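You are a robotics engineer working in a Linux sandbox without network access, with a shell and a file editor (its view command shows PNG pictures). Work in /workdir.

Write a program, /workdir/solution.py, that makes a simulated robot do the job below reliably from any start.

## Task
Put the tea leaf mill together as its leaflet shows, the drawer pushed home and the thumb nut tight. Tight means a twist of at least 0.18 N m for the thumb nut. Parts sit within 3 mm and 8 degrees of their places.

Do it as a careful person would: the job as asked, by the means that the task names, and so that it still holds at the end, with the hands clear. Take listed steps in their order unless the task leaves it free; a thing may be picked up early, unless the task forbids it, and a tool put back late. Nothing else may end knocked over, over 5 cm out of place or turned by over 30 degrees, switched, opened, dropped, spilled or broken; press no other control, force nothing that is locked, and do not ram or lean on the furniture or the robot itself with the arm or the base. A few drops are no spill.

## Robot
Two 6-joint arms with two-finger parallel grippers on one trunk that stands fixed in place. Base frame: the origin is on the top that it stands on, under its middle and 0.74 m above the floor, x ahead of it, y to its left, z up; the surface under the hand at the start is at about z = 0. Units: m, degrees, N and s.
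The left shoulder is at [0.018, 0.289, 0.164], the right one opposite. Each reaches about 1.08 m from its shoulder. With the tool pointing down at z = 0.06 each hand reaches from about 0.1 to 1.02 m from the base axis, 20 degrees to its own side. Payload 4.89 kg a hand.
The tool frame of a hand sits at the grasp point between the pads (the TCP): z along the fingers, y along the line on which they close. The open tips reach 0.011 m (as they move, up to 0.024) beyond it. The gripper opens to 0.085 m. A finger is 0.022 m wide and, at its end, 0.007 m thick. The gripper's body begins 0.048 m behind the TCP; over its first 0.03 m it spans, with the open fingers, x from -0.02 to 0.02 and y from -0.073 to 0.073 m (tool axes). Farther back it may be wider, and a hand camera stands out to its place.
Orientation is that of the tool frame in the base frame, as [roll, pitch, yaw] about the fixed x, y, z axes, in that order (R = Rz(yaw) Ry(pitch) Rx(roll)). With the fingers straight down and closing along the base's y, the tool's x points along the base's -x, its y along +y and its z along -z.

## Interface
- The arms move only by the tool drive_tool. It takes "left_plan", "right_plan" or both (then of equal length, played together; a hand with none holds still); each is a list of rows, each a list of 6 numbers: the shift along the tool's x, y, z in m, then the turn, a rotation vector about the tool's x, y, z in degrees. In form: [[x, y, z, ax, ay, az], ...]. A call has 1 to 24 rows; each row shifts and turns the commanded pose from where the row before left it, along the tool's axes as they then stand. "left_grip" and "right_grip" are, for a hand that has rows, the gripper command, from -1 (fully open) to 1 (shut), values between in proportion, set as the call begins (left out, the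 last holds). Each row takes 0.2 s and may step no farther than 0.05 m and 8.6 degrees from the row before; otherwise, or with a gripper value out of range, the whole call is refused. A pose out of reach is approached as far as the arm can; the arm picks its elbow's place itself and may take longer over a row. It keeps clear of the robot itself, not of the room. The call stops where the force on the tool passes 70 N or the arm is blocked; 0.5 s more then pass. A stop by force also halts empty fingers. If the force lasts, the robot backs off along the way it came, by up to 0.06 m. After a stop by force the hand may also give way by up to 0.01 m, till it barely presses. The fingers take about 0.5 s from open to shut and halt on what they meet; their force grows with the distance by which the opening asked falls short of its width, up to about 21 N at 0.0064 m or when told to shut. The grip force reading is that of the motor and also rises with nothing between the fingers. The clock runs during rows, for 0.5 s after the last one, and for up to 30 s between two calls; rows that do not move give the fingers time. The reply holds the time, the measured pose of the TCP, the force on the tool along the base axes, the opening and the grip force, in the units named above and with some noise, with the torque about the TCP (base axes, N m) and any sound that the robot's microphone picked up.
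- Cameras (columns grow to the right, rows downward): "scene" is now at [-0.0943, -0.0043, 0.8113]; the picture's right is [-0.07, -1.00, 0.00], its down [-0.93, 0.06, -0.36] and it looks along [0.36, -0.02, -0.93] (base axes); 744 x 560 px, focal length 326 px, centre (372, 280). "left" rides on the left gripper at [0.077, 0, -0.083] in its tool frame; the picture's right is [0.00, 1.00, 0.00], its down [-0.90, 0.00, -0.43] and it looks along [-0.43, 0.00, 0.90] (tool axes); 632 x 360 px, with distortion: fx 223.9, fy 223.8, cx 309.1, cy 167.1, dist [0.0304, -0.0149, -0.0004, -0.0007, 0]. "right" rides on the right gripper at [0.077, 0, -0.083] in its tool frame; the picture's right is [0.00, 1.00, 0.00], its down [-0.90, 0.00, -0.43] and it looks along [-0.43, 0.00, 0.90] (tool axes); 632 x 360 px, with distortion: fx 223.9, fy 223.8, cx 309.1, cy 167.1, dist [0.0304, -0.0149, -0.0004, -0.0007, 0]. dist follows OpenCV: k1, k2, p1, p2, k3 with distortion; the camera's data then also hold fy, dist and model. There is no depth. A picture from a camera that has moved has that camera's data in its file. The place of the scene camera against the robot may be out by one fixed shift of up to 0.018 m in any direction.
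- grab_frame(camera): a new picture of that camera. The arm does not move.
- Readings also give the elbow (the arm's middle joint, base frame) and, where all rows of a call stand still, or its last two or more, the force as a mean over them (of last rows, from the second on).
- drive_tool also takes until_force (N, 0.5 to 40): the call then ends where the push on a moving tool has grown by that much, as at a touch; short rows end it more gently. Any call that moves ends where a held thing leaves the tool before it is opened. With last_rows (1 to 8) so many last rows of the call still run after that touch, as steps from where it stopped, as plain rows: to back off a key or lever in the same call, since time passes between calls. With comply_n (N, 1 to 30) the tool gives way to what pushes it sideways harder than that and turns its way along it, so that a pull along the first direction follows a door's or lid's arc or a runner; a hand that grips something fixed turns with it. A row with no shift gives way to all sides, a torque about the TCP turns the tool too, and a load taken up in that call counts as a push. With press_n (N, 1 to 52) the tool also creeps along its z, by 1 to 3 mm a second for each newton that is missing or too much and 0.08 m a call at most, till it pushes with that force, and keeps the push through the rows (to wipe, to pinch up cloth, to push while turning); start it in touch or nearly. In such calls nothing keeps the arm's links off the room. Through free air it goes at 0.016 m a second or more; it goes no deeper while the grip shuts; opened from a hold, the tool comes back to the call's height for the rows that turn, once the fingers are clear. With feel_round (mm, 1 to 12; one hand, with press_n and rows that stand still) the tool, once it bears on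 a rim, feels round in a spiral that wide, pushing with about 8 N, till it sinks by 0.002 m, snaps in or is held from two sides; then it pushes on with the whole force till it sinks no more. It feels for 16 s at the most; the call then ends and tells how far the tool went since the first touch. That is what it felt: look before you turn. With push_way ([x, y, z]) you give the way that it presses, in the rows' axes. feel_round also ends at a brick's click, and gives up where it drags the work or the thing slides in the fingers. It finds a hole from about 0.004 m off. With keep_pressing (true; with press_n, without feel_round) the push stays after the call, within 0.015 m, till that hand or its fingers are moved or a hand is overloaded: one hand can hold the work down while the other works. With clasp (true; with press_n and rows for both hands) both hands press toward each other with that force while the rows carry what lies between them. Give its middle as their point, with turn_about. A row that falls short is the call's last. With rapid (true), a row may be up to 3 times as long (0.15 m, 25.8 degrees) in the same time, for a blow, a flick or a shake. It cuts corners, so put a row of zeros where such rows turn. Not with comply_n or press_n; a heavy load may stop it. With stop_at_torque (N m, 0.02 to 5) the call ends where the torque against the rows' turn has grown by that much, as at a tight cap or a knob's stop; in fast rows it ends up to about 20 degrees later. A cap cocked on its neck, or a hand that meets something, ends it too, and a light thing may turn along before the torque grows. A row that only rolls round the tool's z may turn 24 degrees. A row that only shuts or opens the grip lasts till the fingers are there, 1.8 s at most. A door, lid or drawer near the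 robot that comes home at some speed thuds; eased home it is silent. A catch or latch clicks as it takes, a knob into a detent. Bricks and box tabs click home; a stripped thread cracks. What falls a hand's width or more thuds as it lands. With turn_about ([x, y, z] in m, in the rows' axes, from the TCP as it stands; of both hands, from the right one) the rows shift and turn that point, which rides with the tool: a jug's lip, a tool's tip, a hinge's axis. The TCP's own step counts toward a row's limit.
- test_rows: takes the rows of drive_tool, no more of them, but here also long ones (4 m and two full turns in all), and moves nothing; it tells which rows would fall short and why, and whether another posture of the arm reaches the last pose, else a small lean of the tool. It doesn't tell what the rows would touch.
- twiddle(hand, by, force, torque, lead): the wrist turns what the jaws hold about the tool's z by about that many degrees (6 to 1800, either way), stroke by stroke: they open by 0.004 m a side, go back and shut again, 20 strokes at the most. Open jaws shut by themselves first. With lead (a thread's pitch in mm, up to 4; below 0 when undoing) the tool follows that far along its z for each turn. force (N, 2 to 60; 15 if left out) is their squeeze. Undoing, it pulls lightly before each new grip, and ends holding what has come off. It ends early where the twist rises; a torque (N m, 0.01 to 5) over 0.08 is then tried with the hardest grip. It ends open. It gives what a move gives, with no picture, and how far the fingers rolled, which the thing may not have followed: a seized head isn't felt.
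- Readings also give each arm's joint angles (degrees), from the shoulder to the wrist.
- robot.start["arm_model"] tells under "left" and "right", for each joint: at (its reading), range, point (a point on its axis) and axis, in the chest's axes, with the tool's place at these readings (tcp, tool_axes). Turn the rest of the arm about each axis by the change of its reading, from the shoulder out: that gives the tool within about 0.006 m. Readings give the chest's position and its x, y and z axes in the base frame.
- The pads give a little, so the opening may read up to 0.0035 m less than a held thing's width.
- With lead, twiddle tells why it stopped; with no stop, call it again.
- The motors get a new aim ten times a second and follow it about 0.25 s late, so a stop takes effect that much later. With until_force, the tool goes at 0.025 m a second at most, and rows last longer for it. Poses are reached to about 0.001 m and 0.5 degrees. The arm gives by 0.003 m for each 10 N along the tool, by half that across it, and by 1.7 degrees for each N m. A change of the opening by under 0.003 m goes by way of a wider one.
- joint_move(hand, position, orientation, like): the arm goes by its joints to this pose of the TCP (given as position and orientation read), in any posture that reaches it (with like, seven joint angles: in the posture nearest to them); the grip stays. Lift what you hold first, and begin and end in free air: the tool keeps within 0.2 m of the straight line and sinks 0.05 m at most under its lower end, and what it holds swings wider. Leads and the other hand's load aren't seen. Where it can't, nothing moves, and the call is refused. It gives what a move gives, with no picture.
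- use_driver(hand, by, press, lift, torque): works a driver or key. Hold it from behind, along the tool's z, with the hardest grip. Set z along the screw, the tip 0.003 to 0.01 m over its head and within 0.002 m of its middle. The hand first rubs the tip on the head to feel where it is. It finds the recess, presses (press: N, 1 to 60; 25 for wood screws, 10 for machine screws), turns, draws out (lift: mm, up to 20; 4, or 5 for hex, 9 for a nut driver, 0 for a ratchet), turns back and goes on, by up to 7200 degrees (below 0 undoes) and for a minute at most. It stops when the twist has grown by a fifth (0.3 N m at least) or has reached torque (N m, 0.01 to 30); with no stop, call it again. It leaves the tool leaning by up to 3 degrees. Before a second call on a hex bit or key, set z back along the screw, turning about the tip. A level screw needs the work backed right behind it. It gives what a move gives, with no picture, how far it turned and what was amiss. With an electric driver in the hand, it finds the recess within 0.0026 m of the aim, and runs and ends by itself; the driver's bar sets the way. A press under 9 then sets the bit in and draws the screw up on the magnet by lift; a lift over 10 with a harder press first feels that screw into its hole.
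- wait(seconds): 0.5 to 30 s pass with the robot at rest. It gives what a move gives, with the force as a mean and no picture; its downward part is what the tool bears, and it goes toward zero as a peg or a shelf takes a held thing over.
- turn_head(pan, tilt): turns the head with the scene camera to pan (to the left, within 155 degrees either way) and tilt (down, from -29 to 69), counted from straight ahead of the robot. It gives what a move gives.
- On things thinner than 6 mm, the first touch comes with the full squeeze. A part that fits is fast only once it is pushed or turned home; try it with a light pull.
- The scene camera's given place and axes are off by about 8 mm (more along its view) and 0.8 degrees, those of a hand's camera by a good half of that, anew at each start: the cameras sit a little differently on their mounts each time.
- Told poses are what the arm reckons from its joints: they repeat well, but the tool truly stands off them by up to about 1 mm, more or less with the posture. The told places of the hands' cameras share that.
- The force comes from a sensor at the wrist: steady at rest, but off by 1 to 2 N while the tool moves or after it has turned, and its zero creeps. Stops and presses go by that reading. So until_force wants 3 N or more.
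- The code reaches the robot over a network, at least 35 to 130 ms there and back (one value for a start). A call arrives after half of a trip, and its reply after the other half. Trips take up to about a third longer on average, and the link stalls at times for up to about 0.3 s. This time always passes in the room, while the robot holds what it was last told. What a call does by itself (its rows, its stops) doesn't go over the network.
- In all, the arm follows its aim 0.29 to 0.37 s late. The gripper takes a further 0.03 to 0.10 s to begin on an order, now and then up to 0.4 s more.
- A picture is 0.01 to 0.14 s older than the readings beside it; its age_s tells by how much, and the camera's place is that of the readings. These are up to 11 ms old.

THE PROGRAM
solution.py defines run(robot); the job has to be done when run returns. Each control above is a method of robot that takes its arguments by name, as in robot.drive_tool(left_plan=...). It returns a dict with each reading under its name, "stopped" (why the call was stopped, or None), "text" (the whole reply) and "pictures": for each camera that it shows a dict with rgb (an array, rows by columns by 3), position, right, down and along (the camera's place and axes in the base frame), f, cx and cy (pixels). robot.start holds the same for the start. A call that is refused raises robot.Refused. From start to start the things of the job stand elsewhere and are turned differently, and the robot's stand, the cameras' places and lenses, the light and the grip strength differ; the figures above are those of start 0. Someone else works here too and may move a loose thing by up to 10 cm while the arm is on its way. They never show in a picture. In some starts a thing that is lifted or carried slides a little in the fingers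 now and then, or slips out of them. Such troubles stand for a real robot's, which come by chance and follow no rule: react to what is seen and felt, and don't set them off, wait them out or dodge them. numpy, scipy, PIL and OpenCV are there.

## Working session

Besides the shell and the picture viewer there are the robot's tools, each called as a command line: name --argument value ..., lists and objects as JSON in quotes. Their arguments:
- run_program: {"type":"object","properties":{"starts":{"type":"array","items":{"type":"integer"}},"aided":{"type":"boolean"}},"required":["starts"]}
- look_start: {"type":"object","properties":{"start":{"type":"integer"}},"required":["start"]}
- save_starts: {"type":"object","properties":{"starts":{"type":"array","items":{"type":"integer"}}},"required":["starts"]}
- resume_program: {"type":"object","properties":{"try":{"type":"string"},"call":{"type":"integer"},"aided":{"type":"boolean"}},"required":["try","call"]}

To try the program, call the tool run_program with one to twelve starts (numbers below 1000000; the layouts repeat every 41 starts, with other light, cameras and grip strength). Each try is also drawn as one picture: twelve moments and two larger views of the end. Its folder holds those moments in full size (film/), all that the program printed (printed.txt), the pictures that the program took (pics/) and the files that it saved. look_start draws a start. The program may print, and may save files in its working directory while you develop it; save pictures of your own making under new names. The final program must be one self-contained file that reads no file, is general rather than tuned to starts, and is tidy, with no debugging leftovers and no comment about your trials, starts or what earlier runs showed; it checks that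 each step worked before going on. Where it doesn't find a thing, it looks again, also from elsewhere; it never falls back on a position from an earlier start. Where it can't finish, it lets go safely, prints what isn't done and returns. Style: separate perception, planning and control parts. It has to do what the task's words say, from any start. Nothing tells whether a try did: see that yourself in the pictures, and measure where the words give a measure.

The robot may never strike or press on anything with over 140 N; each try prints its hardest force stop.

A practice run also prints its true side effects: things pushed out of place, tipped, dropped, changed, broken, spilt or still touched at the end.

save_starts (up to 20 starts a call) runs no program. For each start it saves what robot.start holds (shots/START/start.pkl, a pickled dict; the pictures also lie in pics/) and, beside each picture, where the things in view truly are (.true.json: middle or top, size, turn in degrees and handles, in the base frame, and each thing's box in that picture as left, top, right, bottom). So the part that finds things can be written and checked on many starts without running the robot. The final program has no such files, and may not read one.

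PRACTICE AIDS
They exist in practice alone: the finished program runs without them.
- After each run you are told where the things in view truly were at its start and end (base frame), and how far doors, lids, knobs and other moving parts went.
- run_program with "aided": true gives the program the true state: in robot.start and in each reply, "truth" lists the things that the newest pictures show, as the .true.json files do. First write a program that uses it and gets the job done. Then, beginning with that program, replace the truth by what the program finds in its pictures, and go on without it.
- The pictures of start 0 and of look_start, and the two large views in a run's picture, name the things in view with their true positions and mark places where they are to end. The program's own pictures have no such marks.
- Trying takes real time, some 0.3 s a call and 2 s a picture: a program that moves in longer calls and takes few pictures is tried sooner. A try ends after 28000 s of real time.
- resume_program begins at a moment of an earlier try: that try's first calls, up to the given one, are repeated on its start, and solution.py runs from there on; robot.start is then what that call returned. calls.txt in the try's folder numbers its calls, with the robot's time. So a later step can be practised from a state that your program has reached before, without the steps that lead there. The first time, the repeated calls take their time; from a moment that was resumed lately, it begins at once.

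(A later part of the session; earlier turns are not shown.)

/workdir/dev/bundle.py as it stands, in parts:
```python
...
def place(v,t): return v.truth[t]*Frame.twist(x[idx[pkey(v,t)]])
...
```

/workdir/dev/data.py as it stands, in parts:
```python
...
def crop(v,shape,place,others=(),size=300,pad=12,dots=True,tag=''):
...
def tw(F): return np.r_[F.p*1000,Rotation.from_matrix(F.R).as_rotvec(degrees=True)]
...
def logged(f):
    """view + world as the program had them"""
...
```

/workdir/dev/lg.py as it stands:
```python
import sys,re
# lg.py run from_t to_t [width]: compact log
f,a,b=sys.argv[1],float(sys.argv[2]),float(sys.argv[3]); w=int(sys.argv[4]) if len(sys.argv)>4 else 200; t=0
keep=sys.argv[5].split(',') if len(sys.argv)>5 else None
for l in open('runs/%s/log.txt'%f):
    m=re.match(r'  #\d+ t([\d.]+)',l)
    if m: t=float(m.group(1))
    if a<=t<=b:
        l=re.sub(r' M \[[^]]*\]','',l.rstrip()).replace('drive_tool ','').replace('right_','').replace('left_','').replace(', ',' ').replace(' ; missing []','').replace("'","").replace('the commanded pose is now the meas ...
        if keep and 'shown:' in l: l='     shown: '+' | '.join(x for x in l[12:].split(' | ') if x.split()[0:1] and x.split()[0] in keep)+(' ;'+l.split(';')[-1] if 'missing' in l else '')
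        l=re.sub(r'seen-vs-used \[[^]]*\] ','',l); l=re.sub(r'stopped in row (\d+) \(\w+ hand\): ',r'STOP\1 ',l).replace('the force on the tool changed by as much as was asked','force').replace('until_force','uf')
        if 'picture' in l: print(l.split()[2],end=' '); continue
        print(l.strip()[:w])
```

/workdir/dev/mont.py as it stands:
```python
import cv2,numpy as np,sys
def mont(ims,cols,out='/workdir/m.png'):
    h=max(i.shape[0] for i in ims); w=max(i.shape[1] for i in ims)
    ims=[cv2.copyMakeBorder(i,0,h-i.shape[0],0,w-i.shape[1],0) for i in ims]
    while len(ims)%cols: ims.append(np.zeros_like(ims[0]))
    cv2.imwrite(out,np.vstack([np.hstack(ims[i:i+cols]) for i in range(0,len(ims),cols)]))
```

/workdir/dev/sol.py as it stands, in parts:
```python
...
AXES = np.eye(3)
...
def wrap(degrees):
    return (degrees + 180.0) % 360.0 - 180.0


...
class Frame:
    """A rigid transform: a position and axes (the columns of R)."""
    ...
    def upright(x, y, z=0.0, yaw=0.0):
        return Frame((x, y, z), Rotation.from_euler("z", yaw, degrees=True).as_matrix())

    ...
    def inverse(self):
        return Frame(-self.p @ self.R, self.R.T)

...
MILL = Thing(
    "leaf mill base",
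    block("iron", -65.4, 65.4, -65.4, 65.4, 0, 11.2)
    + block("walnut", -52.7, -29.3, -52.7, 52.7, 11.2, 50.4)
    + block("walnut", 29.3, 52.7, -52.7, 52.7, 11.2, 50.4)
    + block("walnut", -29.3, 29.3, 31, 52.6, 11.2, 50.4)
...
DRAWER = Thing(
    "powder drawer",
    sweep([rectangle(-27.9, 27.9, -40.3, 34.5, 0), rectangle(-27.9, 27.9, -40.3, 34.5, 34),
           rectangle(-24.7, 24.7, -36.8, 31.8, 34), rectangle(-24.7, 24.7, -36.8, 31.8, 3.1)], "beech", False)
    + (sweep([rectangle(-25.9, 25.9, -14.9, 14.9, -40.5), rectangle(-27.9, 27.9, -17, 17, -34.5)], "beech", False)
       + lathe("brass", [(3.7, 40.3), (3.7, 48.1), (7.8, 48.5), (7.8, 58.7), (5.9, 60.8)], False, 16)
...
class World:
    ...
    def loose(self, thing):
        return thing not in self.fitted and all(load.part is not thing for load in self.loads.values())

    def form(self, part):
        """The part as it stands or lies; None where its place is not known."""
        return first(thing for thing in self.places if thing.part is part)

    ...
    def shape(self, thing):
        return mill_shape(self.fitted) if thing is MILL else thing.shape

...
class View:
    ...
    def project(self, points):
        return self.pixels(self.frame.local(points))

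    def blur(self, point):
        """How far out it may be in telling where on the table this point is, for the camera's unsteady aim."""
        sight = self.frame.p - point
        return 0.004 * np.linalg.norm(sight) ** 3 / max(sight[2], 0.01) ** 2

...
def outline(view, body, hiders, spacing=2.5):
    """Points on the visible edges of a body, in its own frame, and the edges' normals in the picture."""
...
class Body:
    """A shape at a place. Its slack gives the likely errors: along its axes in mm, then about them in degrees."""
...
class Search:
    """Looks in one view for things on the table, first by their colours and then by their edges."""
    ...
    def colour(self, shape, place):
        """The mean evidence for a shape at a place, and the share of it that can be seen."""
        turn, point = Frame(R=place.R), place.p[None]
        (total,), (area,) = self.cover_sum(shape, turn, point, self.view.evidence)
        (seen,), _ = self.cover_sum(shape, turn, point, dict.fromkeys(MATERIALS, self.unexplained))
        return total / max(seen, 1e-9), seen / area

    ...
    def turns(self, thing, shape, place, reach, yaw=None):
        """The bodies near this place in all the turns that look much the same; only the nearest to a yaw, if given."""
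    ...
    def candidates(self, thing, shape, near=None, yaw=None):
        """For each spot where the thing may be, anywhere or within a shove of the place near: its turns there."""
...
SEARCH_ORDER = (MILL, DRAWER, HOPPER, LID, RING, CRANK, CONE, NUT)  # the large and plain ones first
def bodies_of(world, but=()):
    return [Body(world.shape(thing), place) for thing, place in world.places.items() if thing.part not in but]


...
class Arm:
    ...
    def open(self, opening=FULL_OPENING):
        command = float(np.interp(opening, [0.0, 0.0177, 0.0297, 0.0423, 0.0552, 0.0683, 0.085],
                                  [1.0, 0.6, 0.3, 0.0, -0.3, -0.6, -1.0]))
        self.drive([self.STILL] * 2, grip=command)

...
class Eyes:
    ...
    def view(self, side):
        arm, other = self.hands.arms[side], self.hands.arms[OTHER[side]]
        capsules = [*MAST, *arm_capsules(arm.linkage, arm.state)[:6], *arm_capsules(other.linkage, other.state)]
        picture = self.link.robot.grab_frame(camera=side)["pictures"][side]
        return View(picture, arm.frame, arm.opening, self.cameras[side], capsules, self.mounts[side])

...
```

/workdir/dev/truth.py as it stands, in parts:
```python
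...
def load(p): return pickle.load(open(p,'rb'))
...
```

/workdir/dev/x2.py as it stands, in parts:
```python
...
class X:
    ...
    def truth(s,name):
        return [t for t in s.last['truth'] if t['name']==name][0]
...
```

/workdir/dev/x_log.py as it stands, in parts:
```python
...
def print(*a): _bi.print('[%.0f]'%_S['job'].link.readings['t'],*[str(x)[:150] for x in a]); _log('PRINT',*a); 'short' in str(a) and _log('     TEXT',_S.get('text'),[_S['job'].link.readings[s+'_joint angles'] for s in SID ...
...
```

```bash
cd /workdir; python3 dev/lg.py 038_start25 0 180 230 drawer | grep -v '^#.*rows  \['; cat /tmp/m3e.txt /tmp/m3o.txt | cut -c1-260
```

```text
>> survey
v001 #9 t7.3 r 5 rows  [380.2 -249.7 489.5 -0.2 20.1] F [-1.2 -1.0 0.9] o 0.0851
v002 #12 t9.7 l 7 rows  [335.6 250.7 489.7 0.1 -19.8] F [0.4 -0.1 -0.8] o 0.0851
v003 #15 t12.1 r 7 rows  [335.7 -250.0 490.8 0.1 -19.9] F [1.3 -0.1 -0.3] o 0.0851
v004 LEAFLET [476.4 -93.2 0.0 0.0 0.0 -2.0] [6.9 -0.3 0.0 0.0 0.0 -0.0] wall 0.6013800920688787 [[-0.057 -0.596] [0.734 0.605]]
shown: drawer c0.94 s0.67 v1.0 e[-0.7 1.6] y-179.2
shown: drawer c0.94 s0.71 v1.0 e[-4.3 -2.7] y2.1
shown:
shown:
>> calibrate right
v005 shown:
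v006 shown: drawer c0.96 s0.82 v1.0 e[-0.4 -1.0] y-0.2
v007 shown: drawer c0.97 s0.86 v0.6 e[1.8 3.1] y0.2
v008 shown:
MOUNT [-2.0 1.9 -1.1 -0.1 -0.1 -0.2]
shown:
shown: drawer c0.97 s0.77 v1.0 e[1.6 0.2] y-1.1
shown: drawer c0.98 s0.82 v0.5 e[0.6 -1.1] y0.4
shown:
>> find_front
front 2 [ 1:0.8/0.10 2:0.8/0.42  0:1.8/0.07]
front 2 [ 1:0.8/0.10 2:0.8/0.42  0:1.8/0.07]
front 2 [ 1:0.8/0.10 2:0.8/0.42  0:1.8/0.07]
>> turn_mill right [280.0 -124.0 225.0 -77.0 0.0] score 0.014
#31 t49.2 r 2 rows {grip: 0.27} [280.8 -124.9 225.1 3.4 -0.3] F [-0.5 -0.2 -0.5] o 0.0307
v009 shown: drawer c0.99 s0.97 v0.3 e[-4.1 -4.2] y-179.5
#33 t52.7 r 12 rows {uf: 5.0} [280.0 -124.4 172.2 3.4 0.1] F [0.0 -0.3 0.7] o 0.0307
#34 t54.5 r 3 rows {grip: 1.0} [280.0 -124.6 172.3 3.3 0.1] F [0.3 -1.7 0.9] o 0.0067
#43 t77.0 r 2 rows {grip: 0.27} [280.5 -125.0 173.6 -76.9 0.6] F [2.4 -2.8 1.9] o 0.0307
v010 shown:
>> find_front
front None []
v011 shown: drawer c0.93 s0.76 v0.9 e[1.0 0.4] y-0.5
front 0 [0:2.1/1.20]
front 0 [0:2.1/1.20]
front 0 [0:2.1/1.20]
>> take right [97.0 171.0 40.0 -38.0 -20.0] score 0.007 drawer
#54 t94.0 r 2 rows {grip: 0.34} [117.0 156.6 225.4 -38.1 -20.1] F [3.1 -1.4 -0.2] o 0.0275
v012 shown: drawer c0.80 s0.75 v1.0 e[-2.8 -4.7] y-179.5
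PRINT Setback: the powder drawer has moved
>> take right [98.0 169.0 40.0 -40.0 -20.0] score 0.015 drawer
#58 t98.0 r 2 rows {grip: 0.34} [116.1 153.5 225.2 -39.1 -20.1] F [2.7 -1.3 0.4] o 0.0275
v013 shown: drawer c0.94 s0.87 v1.0 e[1.1 0.3] y0.4
PRINT Setback: the powder drawer has moved
>> take right [102.0 175.0 40.0 -40.0 -20.0] score 0.015 drawer
#62 t103.2 r 2 rows {grip: 0.34} [120.9 159.5 225.3 -40.0 -19.7] F [2.4 -1.1 0.4] o 0.0275
v014 shown: drawer c0.95 s0.86 v1.0 e[1.4 0.4] y0.3
#64 t109.1 r 24 rows {uf: 5.0} [120.5 160.0 104.7 -39.6 -20.3] F [1.2 -0.3 -0.2] o 0.0275
#65 t111.0 r 6 rows {uf: 5.0} [115.7 163.3 87.9 -39.6 -19.7] F [0.0 -1.0 0.9] o 0.0275
v015 shown: drawer c0.86 s0.66 v1.0 e[3.0 -5.1] y-179.4
PRINT Setback: the powder drawer has moved
#67 t113.5 r 6 rows {uf: 12} [115.0 138.5 87.8 -39.7 -19.6] F [-0.9 1.2 -1.5] o 0.0275
#68 t115.7 l 7 rows {uf: 12} [314.9 509.3 699.7 45.0 -0.2] F [0.1 0.1 0.1] o 0.0851
>> turn_mill right [281.0 -124.0 225.0 -67.0 0.0] score 0.014
#71 t120.0 r 2 rows {grip: 0.27} [281.5 -125.0 223.6 13.1 -0.1] F [-3.7 2.8 -1.3] o 0.0307
v016 shown:
#73 t123.5 r 12 rows {uf: 5.0} [282.0 -124.3 172.9 13.1 -0.4] F [0.3 -0.8 0.5] o 0.0307
#74 t125.1 r 3 rows {grip: 1.0} [281.9 -124.0 173.1 13.1 0.1] F [-0.1 0.4 0.2] o 0.0067
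#83 t147.6 r 2 rows {grip: 0.27} [281.1 -124.3 173.7 -66.8 0.5] F [2.3 -3.2 0.9] o 0.0307
v017 shown:
>> find_front
front None []
v018 shown:
front 0 [0:2.0/1.57]
front 0 [0:2.0/1.57]
front 0 [0:2.0/1.57]
PRINT Setback: the powder drawer cannot be reached where it seems to be
>> seek powder drawer
v019 shown: drawer c0.78 s0.76 v1.0 e[0.3 -1.4] y179.0
PRINT Setback: the powder drawer cannot be reached where it seems to be
>> seek powder drawer
v020 shown: drawer c0.79 s0.74 v1.0 e[0.8 -1.4] y179.4
PRINT Setback: the powder drawer cannot be reached where it seems to be
>> seek powder drawer
v021 shown: drawer c0.90 s0.60 v1.0 e[3.0 -1.3] y-5.1
PRINT Setback: the powder drawer cannot be reached where it seems to be
>> seek powder drawer
v022 shown: drawer c0.84 s0.56 v1.0 e[3.1 -0.7] y-8.4
PRINT Setback: the powder drawer cannot be reached where it seems to be
PRINT Not done: powder drawer burr cone burr ring copper hopper hopper lid mill crank thumb nut
calls 
0 t508 c187 cpu15/2 shove base | drawer:r low rest-30 | FALL hopper(X180) | !left the tool | seek hopper | hopper(X80):r relay t-65 rest-30 | hopper:r relay t35
2 t473 c177 cpu10/2 turn r 0 | shove drawer | drawer:r low rest-30 | !the powder drawer has moved | drawer:r low rest-30 | FALL crank(X-90) | !left the tool | seek crank | crank:r relay t35
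4 t608 c222 cpu10/1 shove drawer | !the powder drawer has moved | FALL drawer(X-180) | !left the tool | seek drawer | drawer(X-180):r relay t0 | drawer(X-80):r relay t35 | drawer:r relay t35 | cone:r low rest-30 | crank:r relay t-32
6 t576 c209 cpu18/4 turn r 50 | shove base | drawer:r low rest-30 | !the leaf mill base has moved | FALL ring(X90) | !left the tool | seek ring | ring(X90):r relay t-32 | ring:r relay t-55 | nut:r relay t-32
8 t424 c157 cpu7/1 shove base | FALL lid(X90) | !left the tool | seek lid | lid:r relay t35
10 t653 c235 cpu16/2 turn r 25 | shove drawer | drawer:r relay t-32 | !the powder drawer has moved | drawer:r relay t0 | drawer:l | lid:r relay t-50 | crank:l | FALL nut(X180) | !left the tool | seek nut | nut(X80):r relay t-57 | nut:r relay t27
12 t610 c219 cpu22/8 turn r 25 | shove base | turn r 25 | FALL cone(X180) | !left the tool | seek cone | cone(X80):r relay t43 | cone:r relay t35 | nut:r relay t-50
14 t180 c68 cpu45/15 made-up copper hopper | turn r -25 | shove drawer | drawer:r relay t0 | !the powder drawer has moved | drawer:r relay t0 | cone:r rest-30 | !there is no clear way x8 | !Not done: burr cone, burr ring, copper hopper, hopper lid, mill crank,
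16 t92 c33 cpu18/16 turn r -50 | shove base | drawer:r relay t-32 | !there is no room round the mill x5 | !Not done: powder drawer, burr cone, burr ring, copper hopper, hopper lid, mill crank, thumb nut
18 t496 c177 cpu10/2 made-up copper hopper | turn r 25 | shove drawer | drawer:r relay t0 low | !the powder drawer has moved | drawer:r relay t0 low | FALL drawer(Y90) | !left the tool | seek drawer | drawer:r relay t27 low | drawer:l
20 t506 c181 cpu7/1 shove drawer | drawer:l | !the powder drawer has moved | drawer:l relay t-50 | drawer:l | FALL ring(X90) | !left the tool | seek ring | ring:r relay t35
22 t481 c174 cpu6/0 turn r -25 | drawer:l low | FALL lid(X144) | !left the tool | seek lid | lid(X44):r relay t35
24 t602 c222 cpu10/1 turn r -50 | drawer:r relay t0 | shove base | ring:r rest-30 | FALL nut(X180) | !left the tool | seek nut | nut(X80):r relay t-57 | nut(X15):r relay t-32
26 t570 c201 cpu11/2 drawer:r relay t0 | FALL cone(X110) | !left the tool | seek cone | cone(X20):r relay t35 rest-30 | shove nut | !the thumb nut has moved
28 t564 c200 cpu6/1 turn r -50 | shove base | FALL hopper(X180) | !left the tool | seek hopper | hopper(X80):r relay t-65 | hopper:r relay t35 | nut:r relay t-32
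30 t457 c169 cpu5/0 shove drawer | !the powder drawer has moved | crank:l | FALL crank(X90) | !left the tool | seek crank | crank(X15):r relay t-40
32 t529 c190 cpu13/4 turn r -25 | drawer:l | FALL drawer(Y-90) | !left the tool | seek drawer | turn r 0 | drawer:r relay t27 | drawer:l | cone:r rest-30 | shove base
34 t590 c209 cpu41/33 turn r 0 | shove base | drawer:r low | !the leaf mill base has moved | turn r -50 | drawer:r low | FALL ring(X90) | !left the tool | seek ring | ring(X15):r relay t27 low | crank:l low rest30 | nut:r relay t-32
36 t557 c203 cpu8/1 shove base | cone:r low rest-30 | FALL lid(X180) | !left the tool | seek lid | lid(X80):r relay t35 rest-29 | lid(X15):r relay t27 rest-29 | crank:r relay t0 rest-29 | nut:r relay t-50 rest-29
38 t506 c184 cpu5/0 turn r 80 | shove drawer | !the powder drawer has moved | FALL nut(X90) | !left the tool | seek nut | nut:l relay t35
1 t550 c189 cpu11/2 drawer:l | FALL lid(X90) | !left the tool | seek lid | lid(X90):r relay t0 | lid(X15):r relay t27 | nut:l low rest30
3 t637 c223 cpu9/2 turn r 25 | drawer:r relay t0 low | drawer:l | shove nut | !the thumb nut has moved | nut:l | FALL nut(X90) | !left the tool | seek nut | nut(X90):r relay t0 | nut:r relay t-47
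5 t440 c160 cpu6/1 shove drawer | drawer:r low | !the powder drawer has moved | FALL cone(X90) | !left the tool | seek cone | cone:r relay t27
7 t581 c215 cpu33/26 made-up hopper lid | made-up thumb nut | turn r -50 | shove drawer | !the powder drawer has moved | drawer:r relay t0 | turn r -25 | ring:r rest-30 | FALL hopper(X180) | !left the tool | seek hopper | hopper(X80):r relay t-65 rest-29 | hop
9 t615 c216 cpu14/4 turn r -25 | shove drawer | drawer:l relay t-32 | !the powder drawer has moved | drawer:r low | FALL crank(X90) | !left the tool | seek crank | crank(X90):r relay t0 | crank:r relay t35 | nut:r relay t-50
11 t466 c167 cpu6/1 FALL drawer(Y90) | !left the tool | seek drawer | drawer:r relay t27 | drawer:r low | shove cone | !the burr cone has moved | crank:l low
13 t491 c172 cpu5/0 turn r -50 | shove base | drawer:l | FALL ring(X90) | !left the tool | seek ring | ring:r relay t35
15 t612 c214 cpu32/7 turn r -25 | shove drawer | drawer:r relay t-32 | !the powder drawer has moved | drawer:r relay t-32 | drawer:l | cone:r rest-30 | FALL lid(X180) | !left the tool | seek lid | lid(X80):r relay t35 rest-30 | lid:l relay t35
17 t522 c190 cpu30/24 shove base | turn r -110 | drawer:l | FALL nut(X90) | !left the tool | seek nut | nut:r relay t27
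19 t639 c224 cpu15/6 turn r 50 | drawer:r relay t0 | drawer:l | FALL cone(X180) | !left the tool | seek cone | cone(X80):r relay t35 | cone(X15):r relay t-32 | lid:r relay t-50
21 t441 c169 cpu7/1 made-up thumb nut | turn r -25 | shove drawer | drawer:r relay t0 | !the powder drawer has moved | turn r 0 | drawer:r relay t0 | !left the tool | seek hopper
23 t528 c193 cpu10/2 drawer:l | shove lid | !the hopper lid has moved | crank:r relay t0 | FALL crank(Y-162) | !left the tool | seek crank | crank(Y-162):r relay t0 | crank(Y-72):r relay t35
25 t601 c216 cpu14/2 turn r 25 | drawer:r relay t-20 | FALL drawer(X-180) | !left the tool | seek drawer | drawer(X-180):r relay t-50 rest-30 | drawer(X-90):r relay t27 | drawer:r relay t35 | shove lid | !the hopper lid has moved
27 t615 c219 cpu11/1 shove base | drawer:r relay t0 | FALL ring(X90) | !left the tool | seek ring | ring:r relay t35 rest-30 | crank:r relay t-32 | nut:r relay t-32
29 t516 c181 cpu6/1 made-up hopper lid | turn r 80 | FALL lid(X90) | !left the tool | seek lid | lid:r relay t-55 | nut:l
31 t538 c186 cpu7/1 turn r -25 | ring:l | nut:l | FALL nut(X90) | !left the tool | seek nut | nut:l relay t-55 low
33 t522 c192 cpu9/1 turn r -25 | shove drawer | !the powder drawer has moved | drawer:r relay t0 | FALL cone(X90) | !left the tool | seek cone | cone:l relay t27 low | nut:l low rest30
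35 t539 c194 cpu7/1 turn r 25 | shove base | FALL hopper(X90) | !left the tool | seek hopper | turn r 0 | hopper:r relay t-55 | crank:l low
37 t588 c210 cpu9/1 turn r 25 | drawer:l relay t0 | shove cone | !the burr cone has moved | ring:l | FALL crank(X90) | !left the tool | seek crank | crank(X90):r relay t0 | crank:r relay t35
39 t592 c215 cpu12/1 turn r 25 | drawer:l | FALL drawer(Y-90) | !left the tool | seek drawer | drawer(Y-90):r relay t0 rest-30 | drawer:r relay t27 | drawer:l | shove lid | !the hopper lid has moved | nut:r relay t-32
```

```bash
cd /workdir; cat dev/t_dr.py; cat > /tmp/v.py <<'EOF'
import sys; sys.path.insert(0,'dev')
from data import *
ims=[]
for n in (9,12,15,19,20,21):
    v,W=logged('runs/038_start25/v%03d.pkl'%n)
    S=Search(v,W.table,bodies_of(W,but=[DRAWER])); P=v.truth[DRAWER]
    bs=S.turns(DRAWER,DRAWER.shape,P,0.004)
    for b in bs:
        ims.append(crop(v,DRAWER.shape,b.place,S.known,size=300,pad=25,tag='%d s%.2f n%d m%.0f c%.2f'%(n,b.support,b.points,b.merit,b.colour)))
        print(n,tw(P.inverse()*b.place).round(1),b.support,b.points,b.merit,b.colour,b.share)
cv2.imwrite('m.png',np.vstack([np.hstack(ims[k:k+4]) for k in (0,4,8)]))
EOF
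rm -f m.png; python3 /tmp/v.py
```

```text
from data import *
import sys
ims=[]
for n in map(int,sys.argv[2:]):
    v,W=logged(f'runs/{sys.argv[1]}/v{n:03d}.pkl'); P=v.truth[DRAWER]; S=Search(v,W.table,bodies_of(W,but=[DRAWER])); row=[]
    for b in S.turns(DRAWER,DRAWER.shape,P,.004 if v.calibrated else .012):
        row.append(crop(v,DRAWER.shape,b.place,size=300,tag='%d +%d-%d c%.2f'%(n,b.support*b.points,(1-b.support)*b.points,b.colour)))
    ims.append(np.vstack(row))
cv2.imwrite('m.png',np.hstack(ims))
9 [-0.6  0.  -0.  -0.   0.   0.5] 0.9340659340659341 91 79.0 0.9954102344248698 0.33198328257066595
9 [  -0.5   -5.7   -0.    -0.    -0.  -179.6] 0.9523809523809523 63 56.99999999999999 1.0 0.30848024861358553
12 [ 0.7  0.9  0.  -0.  -0.   0.4] 0.8601398601398601 286 205.99999999999997 0.9534464945301699 1.0
12 [   0.9   -5.3    0.1    0.     0.  -179.5] 0.7528089887640449 267 134.99999999999997 0.8020271651111369 1.0
15 [ 2.3  0.   0.1 -0.  -0.   0.9] 0.6486013986013986 572 170.00000000000006 0.9200947482097422 1.0
15 [   2.3   -5.5    0.2    0.    -0.  -179.5] 0.5487364620938628 554 54.00000000000003 0.8356209256934083 1.0
19 [1.2 0.2 0.  0.  0.  0. ] 0.8435114503816794 262 180.0 0.9160864657783057 1.0
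19 [  1.1  -6.2   0.    0.   -0.  180. ] 0.7338403041825095 263 122.99999999999997 0.7160154395378967 1.0
20 [ 1.6  0.4  0.   0.   0.  -0. ] 0.8129770992366412 262 163.99999999999997 0.9074533526551486 1.0
20 [  1.5  -5.9   0.    0.   -0.  179.9] 0.6996197718631179 263 104.99999999999999 0.7076110200689546 1.0
21 [1.6 0.4 0.  0.  0.  0. ] 0.8275862068965517 261 171.0 0.9012551110372509 1.0
21 [   1.6   -5.7    0.    -0.     0.  -179.7] 0.7490494296577946 263 130.99999999999997 0.7023539062440142 1.0
```

View /workdir/m.png

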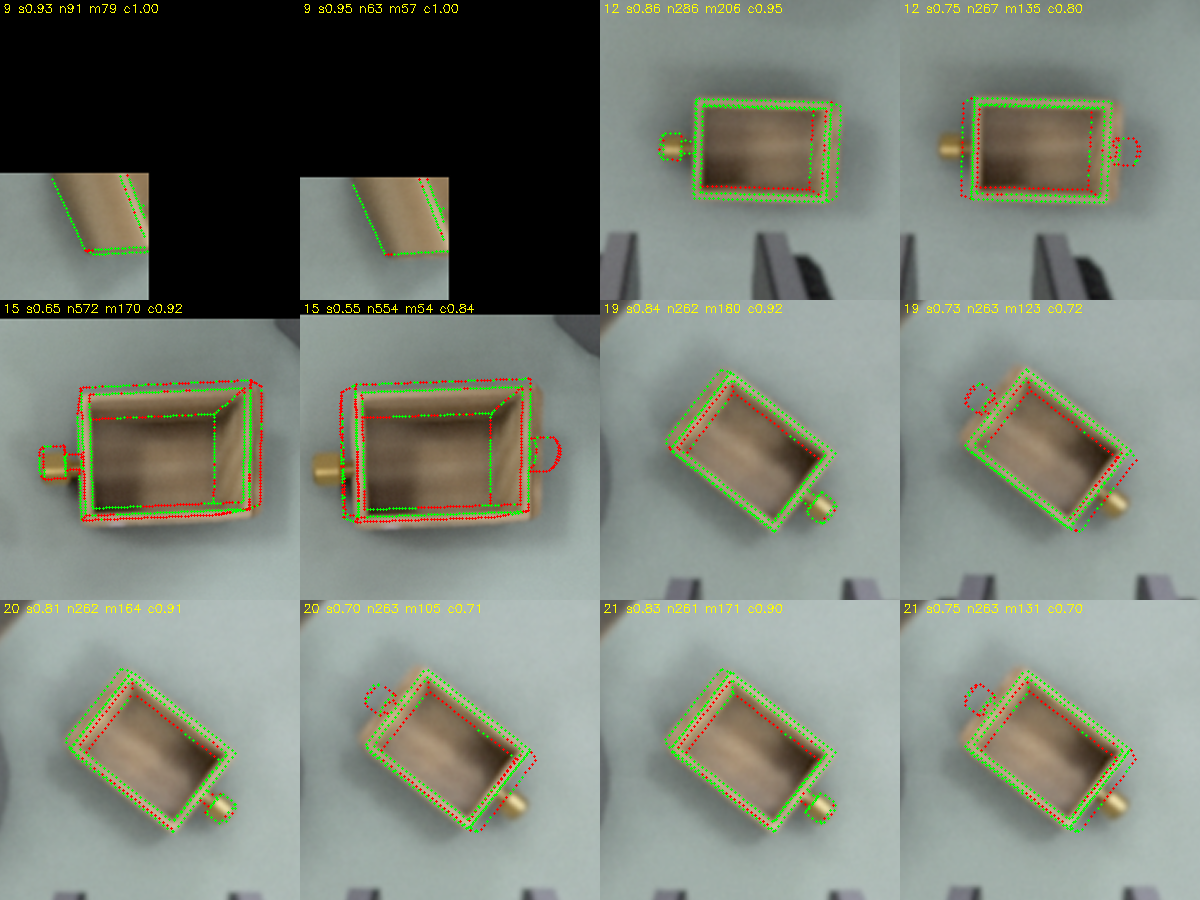

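```bash
cd /workdir; cat > /tmp/v.py <<'EOF'
import sys; sys.path.insert(0,'dev')
from data import *
ims=[]
for n in (9,12,15,19,20,21):
    v,W=logged('runs/038_start25/v%03d.pkl'%n)
    S=Search(v,W.table,bodies_of(W,but=[DRAWER])); P=v.truth[DRAWER]; B=W.places.get(DRAWER)
    print('---',n,'believed',B and tw(P.inverse()*B).round(1))
    for bs in ([S.turns(DRAWER,DRAWER.shape,B,0.004)] if B else S.candidates(DRAWER,DRAWER.shape)):
      for b in bs:
        ims.append(crop(v,DRAWER.shape,b.place,S.known,size=300,pad=25,tag='%d s%.2f n%d m%.0f c%.2f'%(n,b.support,b.points,b.merit,b.colour)))
        print(n,tw(P.inverse()*b.place).round(1),round(b.support,2),b.points,round(b.merit),round(b.colour,2),round(b.share,2))
cv2.imwrite('m.png',np.vstack([np.hstack(ims[k:k+4]) for k in (0,4,8)]))
EOF
rm -f m.png; python3 /tmp/v.py
```

```text
--- 9 believed [-1.5 -4.8  0.   0.   0.   2.1]
9 [-0.4 -4.1 -0.  -0.   0.   0.8] 0.7 92 36 1.0 0.32
9 [  -0.5   -5.8   -0.    -0.    -0.  -179.5] 0.97 63 59 0.99 0.31
--- 12 believed [-1.5 -4.8  0.   0.   0.   2.1]
12 [ 0.7 -3.5  0.  -0.  -0.   0.5] 0.67 270 90 0.94 1.0
12 [   0.9   -5.4    0.     0.     0.  -179.5] 0.74 267 129 0.8 1.0
--- 15 believed [ 65.2 -11.    0.    0.    0.   -1.7]
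15 [63.3 -8.6  0.  -0.   0.   1.1] 0.17 479 -313 -0.94 0.92
15 [  62.   -12.6    0.    -0.     0.  -174.3] 0.14 439 -313 -0.92 0.92
--- 19 believed None
19 [  1.1  -0.9   0.    0.   -0.  179. ] 0.76 248 130 0.78 1.0
19 [ 1.3  6.   0.   0.   0.  -0.9] 0.7 249 101 0.83 1.0
--- 20 believed None
20 [  1.5  -0.6   0.    0.   -0.  179.4] 0.74 263 125 0.79 1.0
20 [ 1.7  6.1  0.   0.   0.  -0.4] 0.7 251 99 0.83 1.0
--- 21 believed None
21 [  2.1  -3.1   0.   -0.   -0.  171.7] 0.5 251 -1 0.76 1.0
21 [ 2.9  2.8  0.   0.  -0.  -9.3] 0.59 249 45 0.82 1.0
```

View /workdir/m.png

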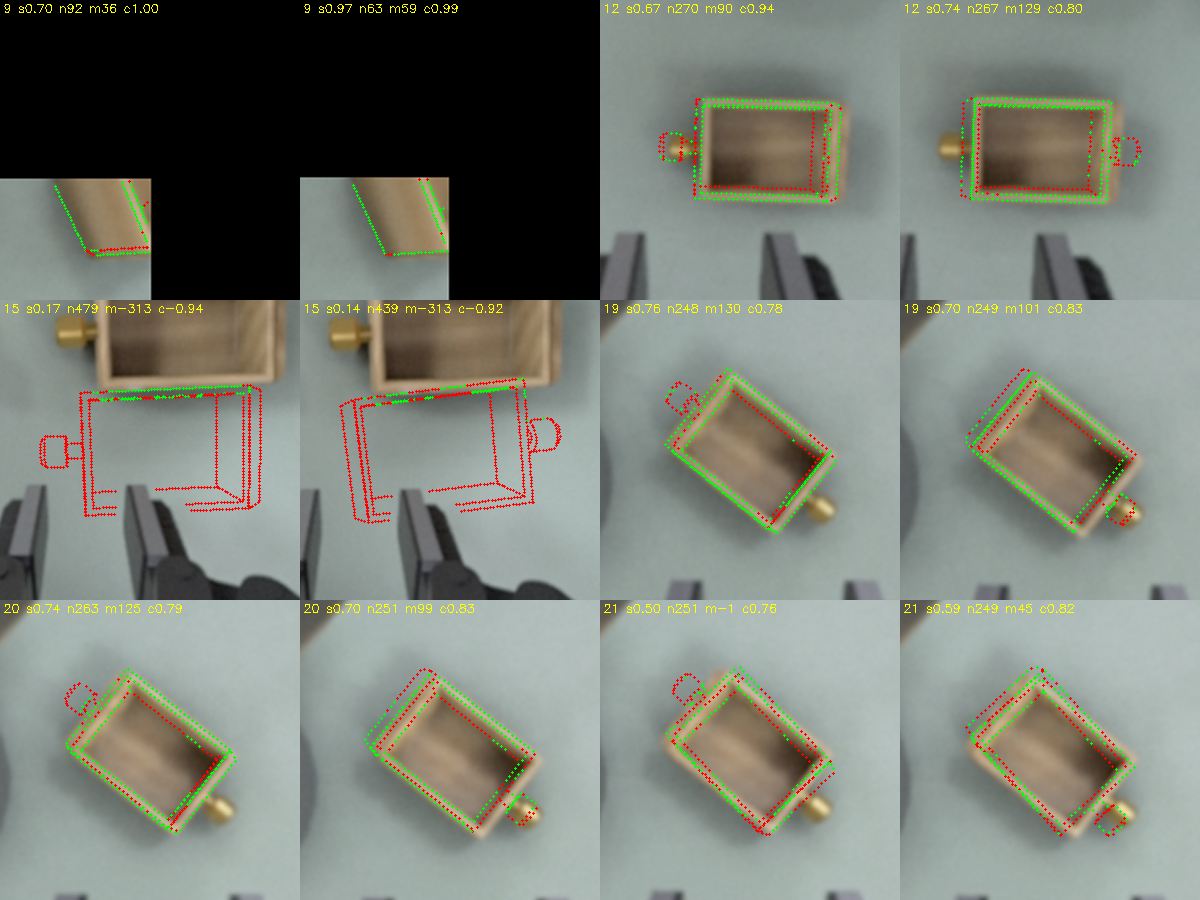

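```bash
cd /workdir; cat > dev/t_hop.py <<'EOF'
"""drawer fits from perturbed starts, with and without hops"""
from data import *
import sys,time
rng=np.random.default_rng(1); out=[]
HOPS=[Frame.upright(*h) for s in (1,-1) for h in ((0,s*0.005,0,0),(s*0.0035,0,0,0),(0,0,0,s*7))]
plain=Search.refine
def hop(self,shape,place,reach):
    body=plain(self,shape,place,reach)
    for h in HOPS: body=max(body,plain(self,shape,body.place*h,0.003),key=lambda b:b.merit)
    return body
for run in sys.argv[2:]:
  for f in sorted(glob.glob(run+'/v*.pkl'))[:40]:
    d=load(f)
    if 'powder drawer' in d['fitted'] or d['load']: continue
    v,W=logged(f); t=DRAWER
    if W.table is None or t not in v.inview or v.raw[t]['tilt']>3 or v.raw[t]['foot_top_z'][0]>0.003: continue
    S=Search(v,W.table,bodies_of(W,but=[t])); P=v.truth[t]
    if S.colour(t.shape,P)[1]<0.2: continue
    B=P*Frame.upright(*rng.normal(0,.003,2),0,rng.normal(0,2.5)+180*rng.integers(2)); r=dict(f=f,cal=v.calibrated,share=S.colour(t.shape,P)[1],blur=v.blur(P.p))
    for name,fn in (('old',plain),('new',hop)):
        Search.refine=fn; t0=time.process_time()
        bs=S.turns(t,t.shape,B,0.004 if v.calibrated else 0.012); b=max(bs,key=lambda b:b.merit); o=min(bs,key=lambda b:b.merit)
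        r[name]=(np.linalg.norm((b.place.p-P.p)[:2])*1000,wrap(b.place.yaw-P.yaw),b.merit-o.merit,b.colour-o.colour,time.process_time()-t0)
    out.append(r)
pickle.dump(out,open(sys.argv[1],'wb'))
EOF
export OMP_NUM_THREADS=1; (python3 dev/t_hop.py /tmp/h1.pkl runs/038_* & python3 dev/t_hop.py /tmp/h2.pkl runs/037_* ; wait); cat > /tmp/s.py <<'EOF'
import pickle,numpy as np
R=pickle.load(open('/tmp/h1.pkl','rb'))+pickle.load(open('/tmp/h2.pkl','rb'))
for nm,sel in (('cal near',lambda r:r['cal'] and r['blur']<.004),('cal far',lambda r:r['cal'] and r['blur']>=.004),('uncal',lambda r:not r['cal'])):
  for k in ('old','new'):
    a=np.array([r[k] for r in R if sel(r)]); fl=abs(a[:,1])>90
    print(nm,k,len(a),'flips',fl.sum(),'err>2.5',(a[~fl,0]>2.5).sum(),'yaw>2',(abs(a[~fl,1])>2).sum(),'t %.2f'%a[:,4].mean())
for r in R:
    if abs(r['new'][1])>90: print(r['f'],r['cal'],round(r['share'],2),round(r['blur'],4),np.round(r['new'],2))
EOF
python3 /tmp/s.py
```

```text
cal near old 161 flips 32 err>2.5 51 yaw>2 1 t 0.08
cal near new 161 flips 2 err>2.5 4 yaw>2 0 t 0.46
cal far old 18 flips 8 err>2.5 5 yaw>2 2 t 0.06
cal far new 18 flips 2 err>2.5 3 yaw>2 2 t 0.34
uncal old 91 flips 8 err>2.5 65 yaw>2 5 t 0.07
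uncal new 91 flips 7 err>2.5 68 yaw>2 2 t 0.39
runs/038_start25/v015.pkl True 1.0 0.0009 [ 7.8600e+00 -1.7942e+02  2.2000e+02 -1.0000e-02  6.0000e-01]
runs/038_start26/v010.pkl True 1.0 0.0007 [ 5.9000e+00 -1.7958e+02  1.6000e+01 -3.0000e-02  6.5000e-01]
runs/038_start31/v006.pkl False 0.81 0.0205 [ 1.128e+01 -1.740e+02  1.000e+00  2.000e-02  2.800e-01]
runs/038_start32/v013.pkl False 0.6 0.0055 [  6.59 179.63  13.     0.     0.29]
runs/038_start33/v007.pkl False 0.43 0.0018 [ 6.1700e+00  1.7954e+02  8.0000e+00 -5.0000e-02  3.1000e-01]
runs/037_start19/v005.pkl False 0.92 0.0019 [1.2100e+01 1.7986e+02 3.0000e+00 2.0000e-02 3.8000e-01]
runs/037_start23/v011.pkl True 1.0 0.0069 [ 4.3700e+00 -1.7884e+02  1.3000e+01  1.0000e-02  3.3000e-01]
runs/037_start24/v006.pkl False 0.88 0.0063 [1.957e+01 1.795e+02 1.600e+01 3.000e-02 4.000e-01]
runs/037_start24/v011.pkl True 0.77 0.005 [ 6.2500e+00 -1.7902e+02  2.1000e+01 -9.0000e-02  3.7000e-01]
runs/037_start29/v007.pkl False 0.49 0.0018 [ 7.0900e+00 -1.7211e+02  1.2000e+01 -1.5000e-01  3.9000e-01]
runs/037_start38/v006.pkl False 0.66 0.0078 [ 1.3870e+01  1.7533e+02  0.0000e+00 -1.3000e-01  3.8000e-01]
```

```bash
cd /workdir; cat > dev/t_hop.py <<'EOF'
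"""fits of all things from perturbed starts: plain, with hops, with a vote"""
from data import *
import sys,time
rng=np.random.default_rng(1); out=[]
HOPS=[Frame.upright(*h) for s in (1,-1) for h in ((0,s*0.005,0,0),(s*0.0035,0,0,0),(0,0,0,s*7))]
plain=Search.refine
def hop(self,shape,place,reach):
    body=plain(self,shape,place,reach)
    for h in HOPS: body=max(body,plain(self,shape,body.place*h,0.003),key=lambda b:b.merit)
    return body
def strengths(view, pixels, normals, reach):
    offsets = np.arange(-reach - 1.25, reach + 1.3, 0.25)
    line = pixels[:, None] + offsets[:, None] * normals[:, None]
    along = (normals @ [[0, -1], [1, 0]])[:, None]
    profile = sum(cv2.remap(view.rgb, np.float32(line + k * along), None, cv2.INTER_CUBIC) for k in (-1, 0, 1)) / 3
    noise = 2 * np.sqrt(profile.mean(axis=(1, 2)) + 8) * (view.grain + 0.04)
    step = np.linalg.norm(profile[:, 8:] - profile[:, :-8], axis=2) / noise[:, None]
    before, peak, after = step[:, :-2], step[:, 1:-1], step[:, 2:]
    return peak*((peak > before) & (peak >= after))
def voted(view,body,others,reach,rnd=False):
    points,normals=outline(view,body,[body,*others])
    if len(points)<10: return body.place
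    pixels=view.project(body.place(points)); radius=np.linalg.norm(body.shape.vertices[:,:2],axis=1).max()
    def stepped(x,y,arc): return body.place*Frame.upright(x,y,0,np.degrees(arc/radius))
    pulls=np.array([np.sum((view.project(stepped(*step)(points))-pixels)*normals,axis=1) for step in AXES*reach])
    g=np.linspace(-1,1,17); steps=np.array(list(itertools.product(g,g,[0] if rnd else g)))
    span=np.ceil(np.abs(pulls).sum(axis=0).max())
    peaks=np.clip((strengths(view,pixels,normals,span)-1.5)/2.5,0,1)
    width=4*max(0.8,np.abs(pulls).max()/12)
    hits=np.minimum(cv2.GaussianBlur(peaks,(0,0),width,sigmaY=1e-3)*width*2.5,1)
    votes=hits[np.arange(len(points)),np.int32(4*(steps@pulls+span)+.5)].sum(axis=1)*(1-0.05*np.sum(steps**2,axis=1))
    return stepped(*steps[votes.argmax()]*reach)
def vote(self,shape,place,reach):
    return plain(self,shape,voted(self.view,Body(shape,place),self.known,max(0.009,reach*1.3),RND),0.002)
for run in sys.argv[2:]:
  for f in sorted(glob.glob(run+'/v*.pkl')):
    v,W=logged(f)
    held=[Body(v.load.form.shape,v.hand*v.load.in_tool)] if v.load else []
    for t in SEARCH_ORDER:
      if W.table is None or not W.loose(t) or t not in v.inview or v.raw[t]['tilt']>3 or v.raw[t]['foot_top_z'][0]>0.003: continue
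      if t is not DRAWER and rng.random()>.25: continue
      S=Search(v,W.table,[*bodies_of(W,but=[t]),*held]); P=v.truth[t]; sh=W.shape(t); RND=t.round
      if S.colour(sh,P)[1]<0.2: continue
      B=P*Frame.upright(*rng.normal(0,.003,2),0,rng.normal(0,2.5 if t is not MILL else 1.5)+180*rng.integers(2)*(t is DRAWER)); r=dict(f=f,t=t.name,cal=v.calibrated,share=S.colour(sh,P)[1],blur=v.blur(P.p))
      for name,fn in (('old',plain),('vote',vote)):
        Search.refine=fn; t0=time.process_time()
        bs=S.turns(t,sh,B,0.004 if v.calibrated else 0.012,None if t is DRAWER else B.yaw); b=max(bs,key=lambda b:b.merit); o=min(bs,key=lambda b:b.merit)
        r[name]=(np.linalg.norm((b.place.p-P.p)[:2])*1000,0 if t.round else wrap(b.place.yaw-P.yaw),b.merit-o.merit,b.colour-o.colour,time.process_time()-t0,b.support)
      out.append(r)
pickle.dump(out,open(sys.argv[1],'wb'))
EOF
export OMP_NUM_THREADS=1; (python3 dev/t_hop.py /tmp/h1.pkl runs/038_* & python3 dev/t_hop.py /tmp/h2.pkl runs/037_* ; wait); cat > /tmp/s.py <<'EOF'
import pickle,numpy as np
np.set_printoptions(suppress=True)
R=pickle.load(open('/tmp/h1.pkl','rb'))+pickle.load(open('/tmp/h2.pkl','rb'))
for t in sorted({r['t'] for r in R}):
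 for nm,sel in (('cal near',lambda r:r['cal'] and r['blur']<.004),('cal far ',lambda r:r['cal'] and r['blur']>=.004),('uncal   ',lambda r:not r['cal'])):
  s='%-7s %s'%(t.split()[-1],nm)
  for k in ('old','vote'):
    a=np.array([r[k] for r in R if sel(r) and r['t']==t]); fl=abs(a[:,1])>90
    s+=' | %s n%d flips %d err>2.5 %d yaw>2 %d s%.2f t%.2f'%(k,len(a),fl.sum(),(a[~fl,0]>2.5).sum(),(abs(a[~fl,1])>2).sum(),a[:,5].mean(),a[:,4].mean())
  print(s)
for r in R:
    if abs(r['vote'][1])>90 or r['cal'] and r['blur']<.004 and r['vote'][0]>3: print(r['t'][-6:],r['f'][5:],r['cal'],round(r['share'],2),round(r['blur'],4),np.round(r['vote'],2),np.round(r['old'][:2],1))
EOF
python3 /tmp/s.py
```

```text
cone    cal near | old n25 flips 0 err>2.5 10 yaw>2 0 s0.76 t0.02 | vote n25 flips 0 err>2.5 1 yaw>2 0 s0.90 t0.02
cone    cal far  | old n19 flips 0 err>2.5 8 yaw>2 0 s0.77 t0.02 | vote n19 flips 0 err>2.5 4 yaw>2 0 s0.85 t0.02
cone    uncal    | old n17 flips 0 err>2.5 15 yaw>2 0 s0.81 t0.02 | vote n17 flips 0 err>2.5 16 yaw>2 0 s0.82 t0.02
ring    cal near | old n80 flips 0 err>2.5 27 yaw>2 0 s0.72 t0.02 | vote n80 flips 0 err>2.5 3 yaw>2 0 s0.82 t0.02
ring    cal far  | old n19 flips 0 err>2.5 9 yaw>2 0 s0.72 t0.02 | vote n19 flips 0 err>2.5 4 yaw>2 0 s0.83 t0.02
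ring    uncal    | old n28 flips 0 err>2.5 23 yaw>2 0 s0.78 t0.02 | vote n28 flips 0 err>2.5 24 yaw>2 0 s0.80 t0.02
hopper  cal near | old n87 flips 0 err>2.5 10 yaw>2 0 s0.79 t0.03 | vote n87 flips 0 err>2.5 3 yaw>2 0 s0.83 t0.03
hopper  cal far  | old n15 flips 0 err>2.5 0 yaw>2 0 s0.85 t0.02 | vote n15 flips 0 err>2.5 0 yaw>2 0 s0.87 t0.02
hopper  uncal    | old n19 flips 0 err>2.5 17 yaw>2 0 s0.79 t0.03 | vote n19 flips 0 err>2.5 17 yaw>2 0 s0.79 t0.03
lid     cal near | old n73 flips 0 err>2.5 15 yaw>2 0 s0.84 t0.03 | vote n73 flips 0 err>2.5 1 yaw>2 0 s0.93 t0.03
lid     cal far  | old n31 flips 0 err>2.5 10 yaw>2 0 s0.78 t0.02 | vote n31 flips 0 err>2.5 0 yaw>2 0 s0.90 t0.02
lid     uncal    | old n25 flips 0 err>2.5 22 yaw>2 0 s0.88 t0.02 | vote n25 flips 0 err>2.5 23 yaw>2 0 s0.92 t0.02
base    cal near | old n237 flips 0 err>2.5 50 yaw>2 13 s0.76 t0.13 | vote n237 flips 0 err>2.5 9 yaw>2 3 s0.83 t0.17
base    cal far  | old n24 flips 0 err>2.5 9 yaw>2 3 s0.74 t0.08 | vote n24 flips 0 err>2.5 10 yaw>2 0 s0.78 t0.10
base    uncal    | old n31 flips 0 err>2.5 25 yaw>2 0 s0.86 t0.09 | vote n31 flips 0 err>2.5 25 yaw>2 0 s0.87 t0.13
crank   cal near | old n101 flips 0 err>2.5 41 yaw>2 17 s0.78 t0.02 | vote n101 flips 0 err>2.5 4 yaw>2 2 s0.89 t0.03
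crank   cal far  | old n23 flips 0 err>2.5 8 yaw>2 5 s0.82 t0.02 | vote n23 flips 0 err>2.5 2 yaw>2 3 s0.88 t0.03
crank   uncal    | old n23 flips 0 err>2.5 18 yaw>2 2 s0.83 t0.02 | vote n23 flips 0 err>2.5 19 yaw>2 1 s0.88 t0.03
drawer  cal near | old n217 flips 73 err>2.5 83 yaw>2 6 s0.73 t0.07 | vote n217 flips 1 err>2.5 3 yaw>2 0 s0.88 t0.12
drawer  cal far  | old n18 flips 5 err>2.5 5 yaw>2 3 s0.74 t0.05 | vote n18 flips 3 err>2.5 4 yaw>2 2 s0.84 t0.07
drawer  uncal    | old n91 flips 8 err>2.5 66 yaw>2 2 s0.83 t0.06 | vote n91 flips 7 err>2.5 70 yaw>2 1 s0.85 t0.09
nut     cal near | old n108 flips 0 err>2.5 21 yaw>2 0 s0.84 t0.02 | vote n108 flips 0 err>2.5 1 yaw>2 0 s0.93 t0.02
nut     cal far  | old n34 flips 0 err>2.5 10 yaw>2 0 s0.79 t0.02 | vote n34 flips 0 err>2.5 5 yaw>2 0 s0.85 t0.02
nut     uncal    | old n24 flips 0 err>2.5 16 yaw>2 0 s0.83 t0.02 | vote n24 flips 0 err>2.5 18 yaw>2 0 s0.87 t0.02
r cone 038_start22/v053.pkl True 1.0 0.002 [5.08 0.   0.   0.   0.02 0.43] [5.1 0. ]
drawer 038_start25/v015.pkl True 1.0 0.0009 [   7.87 -179.42   37.     -0.11    0.19    0.68] [   2.2 -179.8]
hopper 038_start25/v016.pkl True 0.54 0.0023 [3.51 0.   0.   0.   0.03 0.66] [3.8 0. ]
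l base 038_start30/v019.pkl True 0.34 0.0025 [ 4.24 -0.59  0.    0.    0.19  0.79] [ 2.9 -0.3]
 crank 038_start30/v041.pkl True 0.35 0.0015 [3.63 2.11 0.   0.   0.02 0.94] [ 1.5 -0.1]
drawer 038_start31/v006.pkl False 0.81 0.0205 [  11.05 -175.15    5.      0.02    0.04    0.86] [7.9 1.3]
drawer 038_start32/v005.pkl False 0.36 0.0027 [   2.3  -172.24    9.      0.1     0.05    0.75] [9.3 0.9]
drawer 038_start32/v013.pkl False 0.6 0.0055 [  6.5  179.67  12.    -0.01   0.06   0.92] [  6.6 179.8]
drawer 038_start32/v021.pkl True 1.0 0.001 [ 3.14  0.12 86.    0.11  0.13  0.81] [   2.4 -179.9]
l base 038_start32/v061.pkl True 0.76 0.0031 [4.12 0.42 0.   0.   0.26 0.79] [2. 0.]
drawer 038_start33/v007.pkl False 0.43 0.0018 [  6.08 179.45   6.    -0.05   0.08   0.86] [  6.2 179.5]
hopper 038_start33/v014.pkl True 1.0 0.0033 [3.37 0.   0.   0.   0.03 0.75] [3.4 0. ]
l base 038_start36/v048.pkl True 0.39 0.0036 [ 3.13 -0.44  0.    0.    0.08  0.83] [ 3.  -0.3]
l base 038_start39/v011.pkl True 1.0 0.0025 [4.04 0.37 0.   0.   0.06 0.89] [3.6 0.2]
drawer 038_start39/v011.pkl True 1.0 0.0051 [  2.1  179.47  17.     0.01   0.05   0.9 ] [  2.1 179.5]
l base 038_start39/v043.pkl True 0.57 0.0033 [ 4.13 -1.69  0.    0.    0.08  0.83] [3.5 0.1]
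drawer 037_start19/v005.pkl False 0.92 0.0019 [ 12.18 179.93   1.    -0.08   0.09   0.78] [ 2.2 -0.5]
drawer 037_start23/v011.pkl True 1.0 0.0069 [   4.3  -179.27   19.     -0.02    0.08    0.76] [   4.3 -179.3]
drawer 037_start24/v011.pkl True 0.77 0.005 [   6.37 -178.9     4.      0.01    0.08    0.65] [1.2 0.7]
l base 037_start24/v018.pkl True 0.48 0.0028 [3.32 0.28 0.   0.   0.13 0.77] [3.3 0.3]
drawer 037_start24/v018.pkl True 1.0 0.0008 [  3.38  -0.18 204.     0.12   0.18   0.79] [ 3.4 -0.2]
drawer 037_start25/v088.pkl True 1.0 0.0013 [ 3.98 -0.12 18.    0.07  0.13  0.7 ] [  4.3 179.7]
drawer 037_start28/v006.pkl False 1.0 0.0078 [  3.25 179.37   1.    -0.08   0.06   0.86] [ 4.4 -0.3]
drawer 037_start29/v006.pkl False 0.35 0.0018 [   5.49 -179.22    3.     -0.02    0.08    0.88] [3.4 0.7]
r ring 037_start34/v013.pkl True 0.25 0.0029 [4.63 0.   0.   0.   0.02 0.57] [7.4 0. ]
mb nut 037_start38/v046.pkl True 0.29 0.0012 [4.98 0.   0.   0.   0.01 0.91] [4.8 0. ]
l base 037_start6/v052.pkl True 0.3 0.0035 [ 3.71 -0.21  0.    0.    0.12  0.7 ] [2.8 0.3]
```

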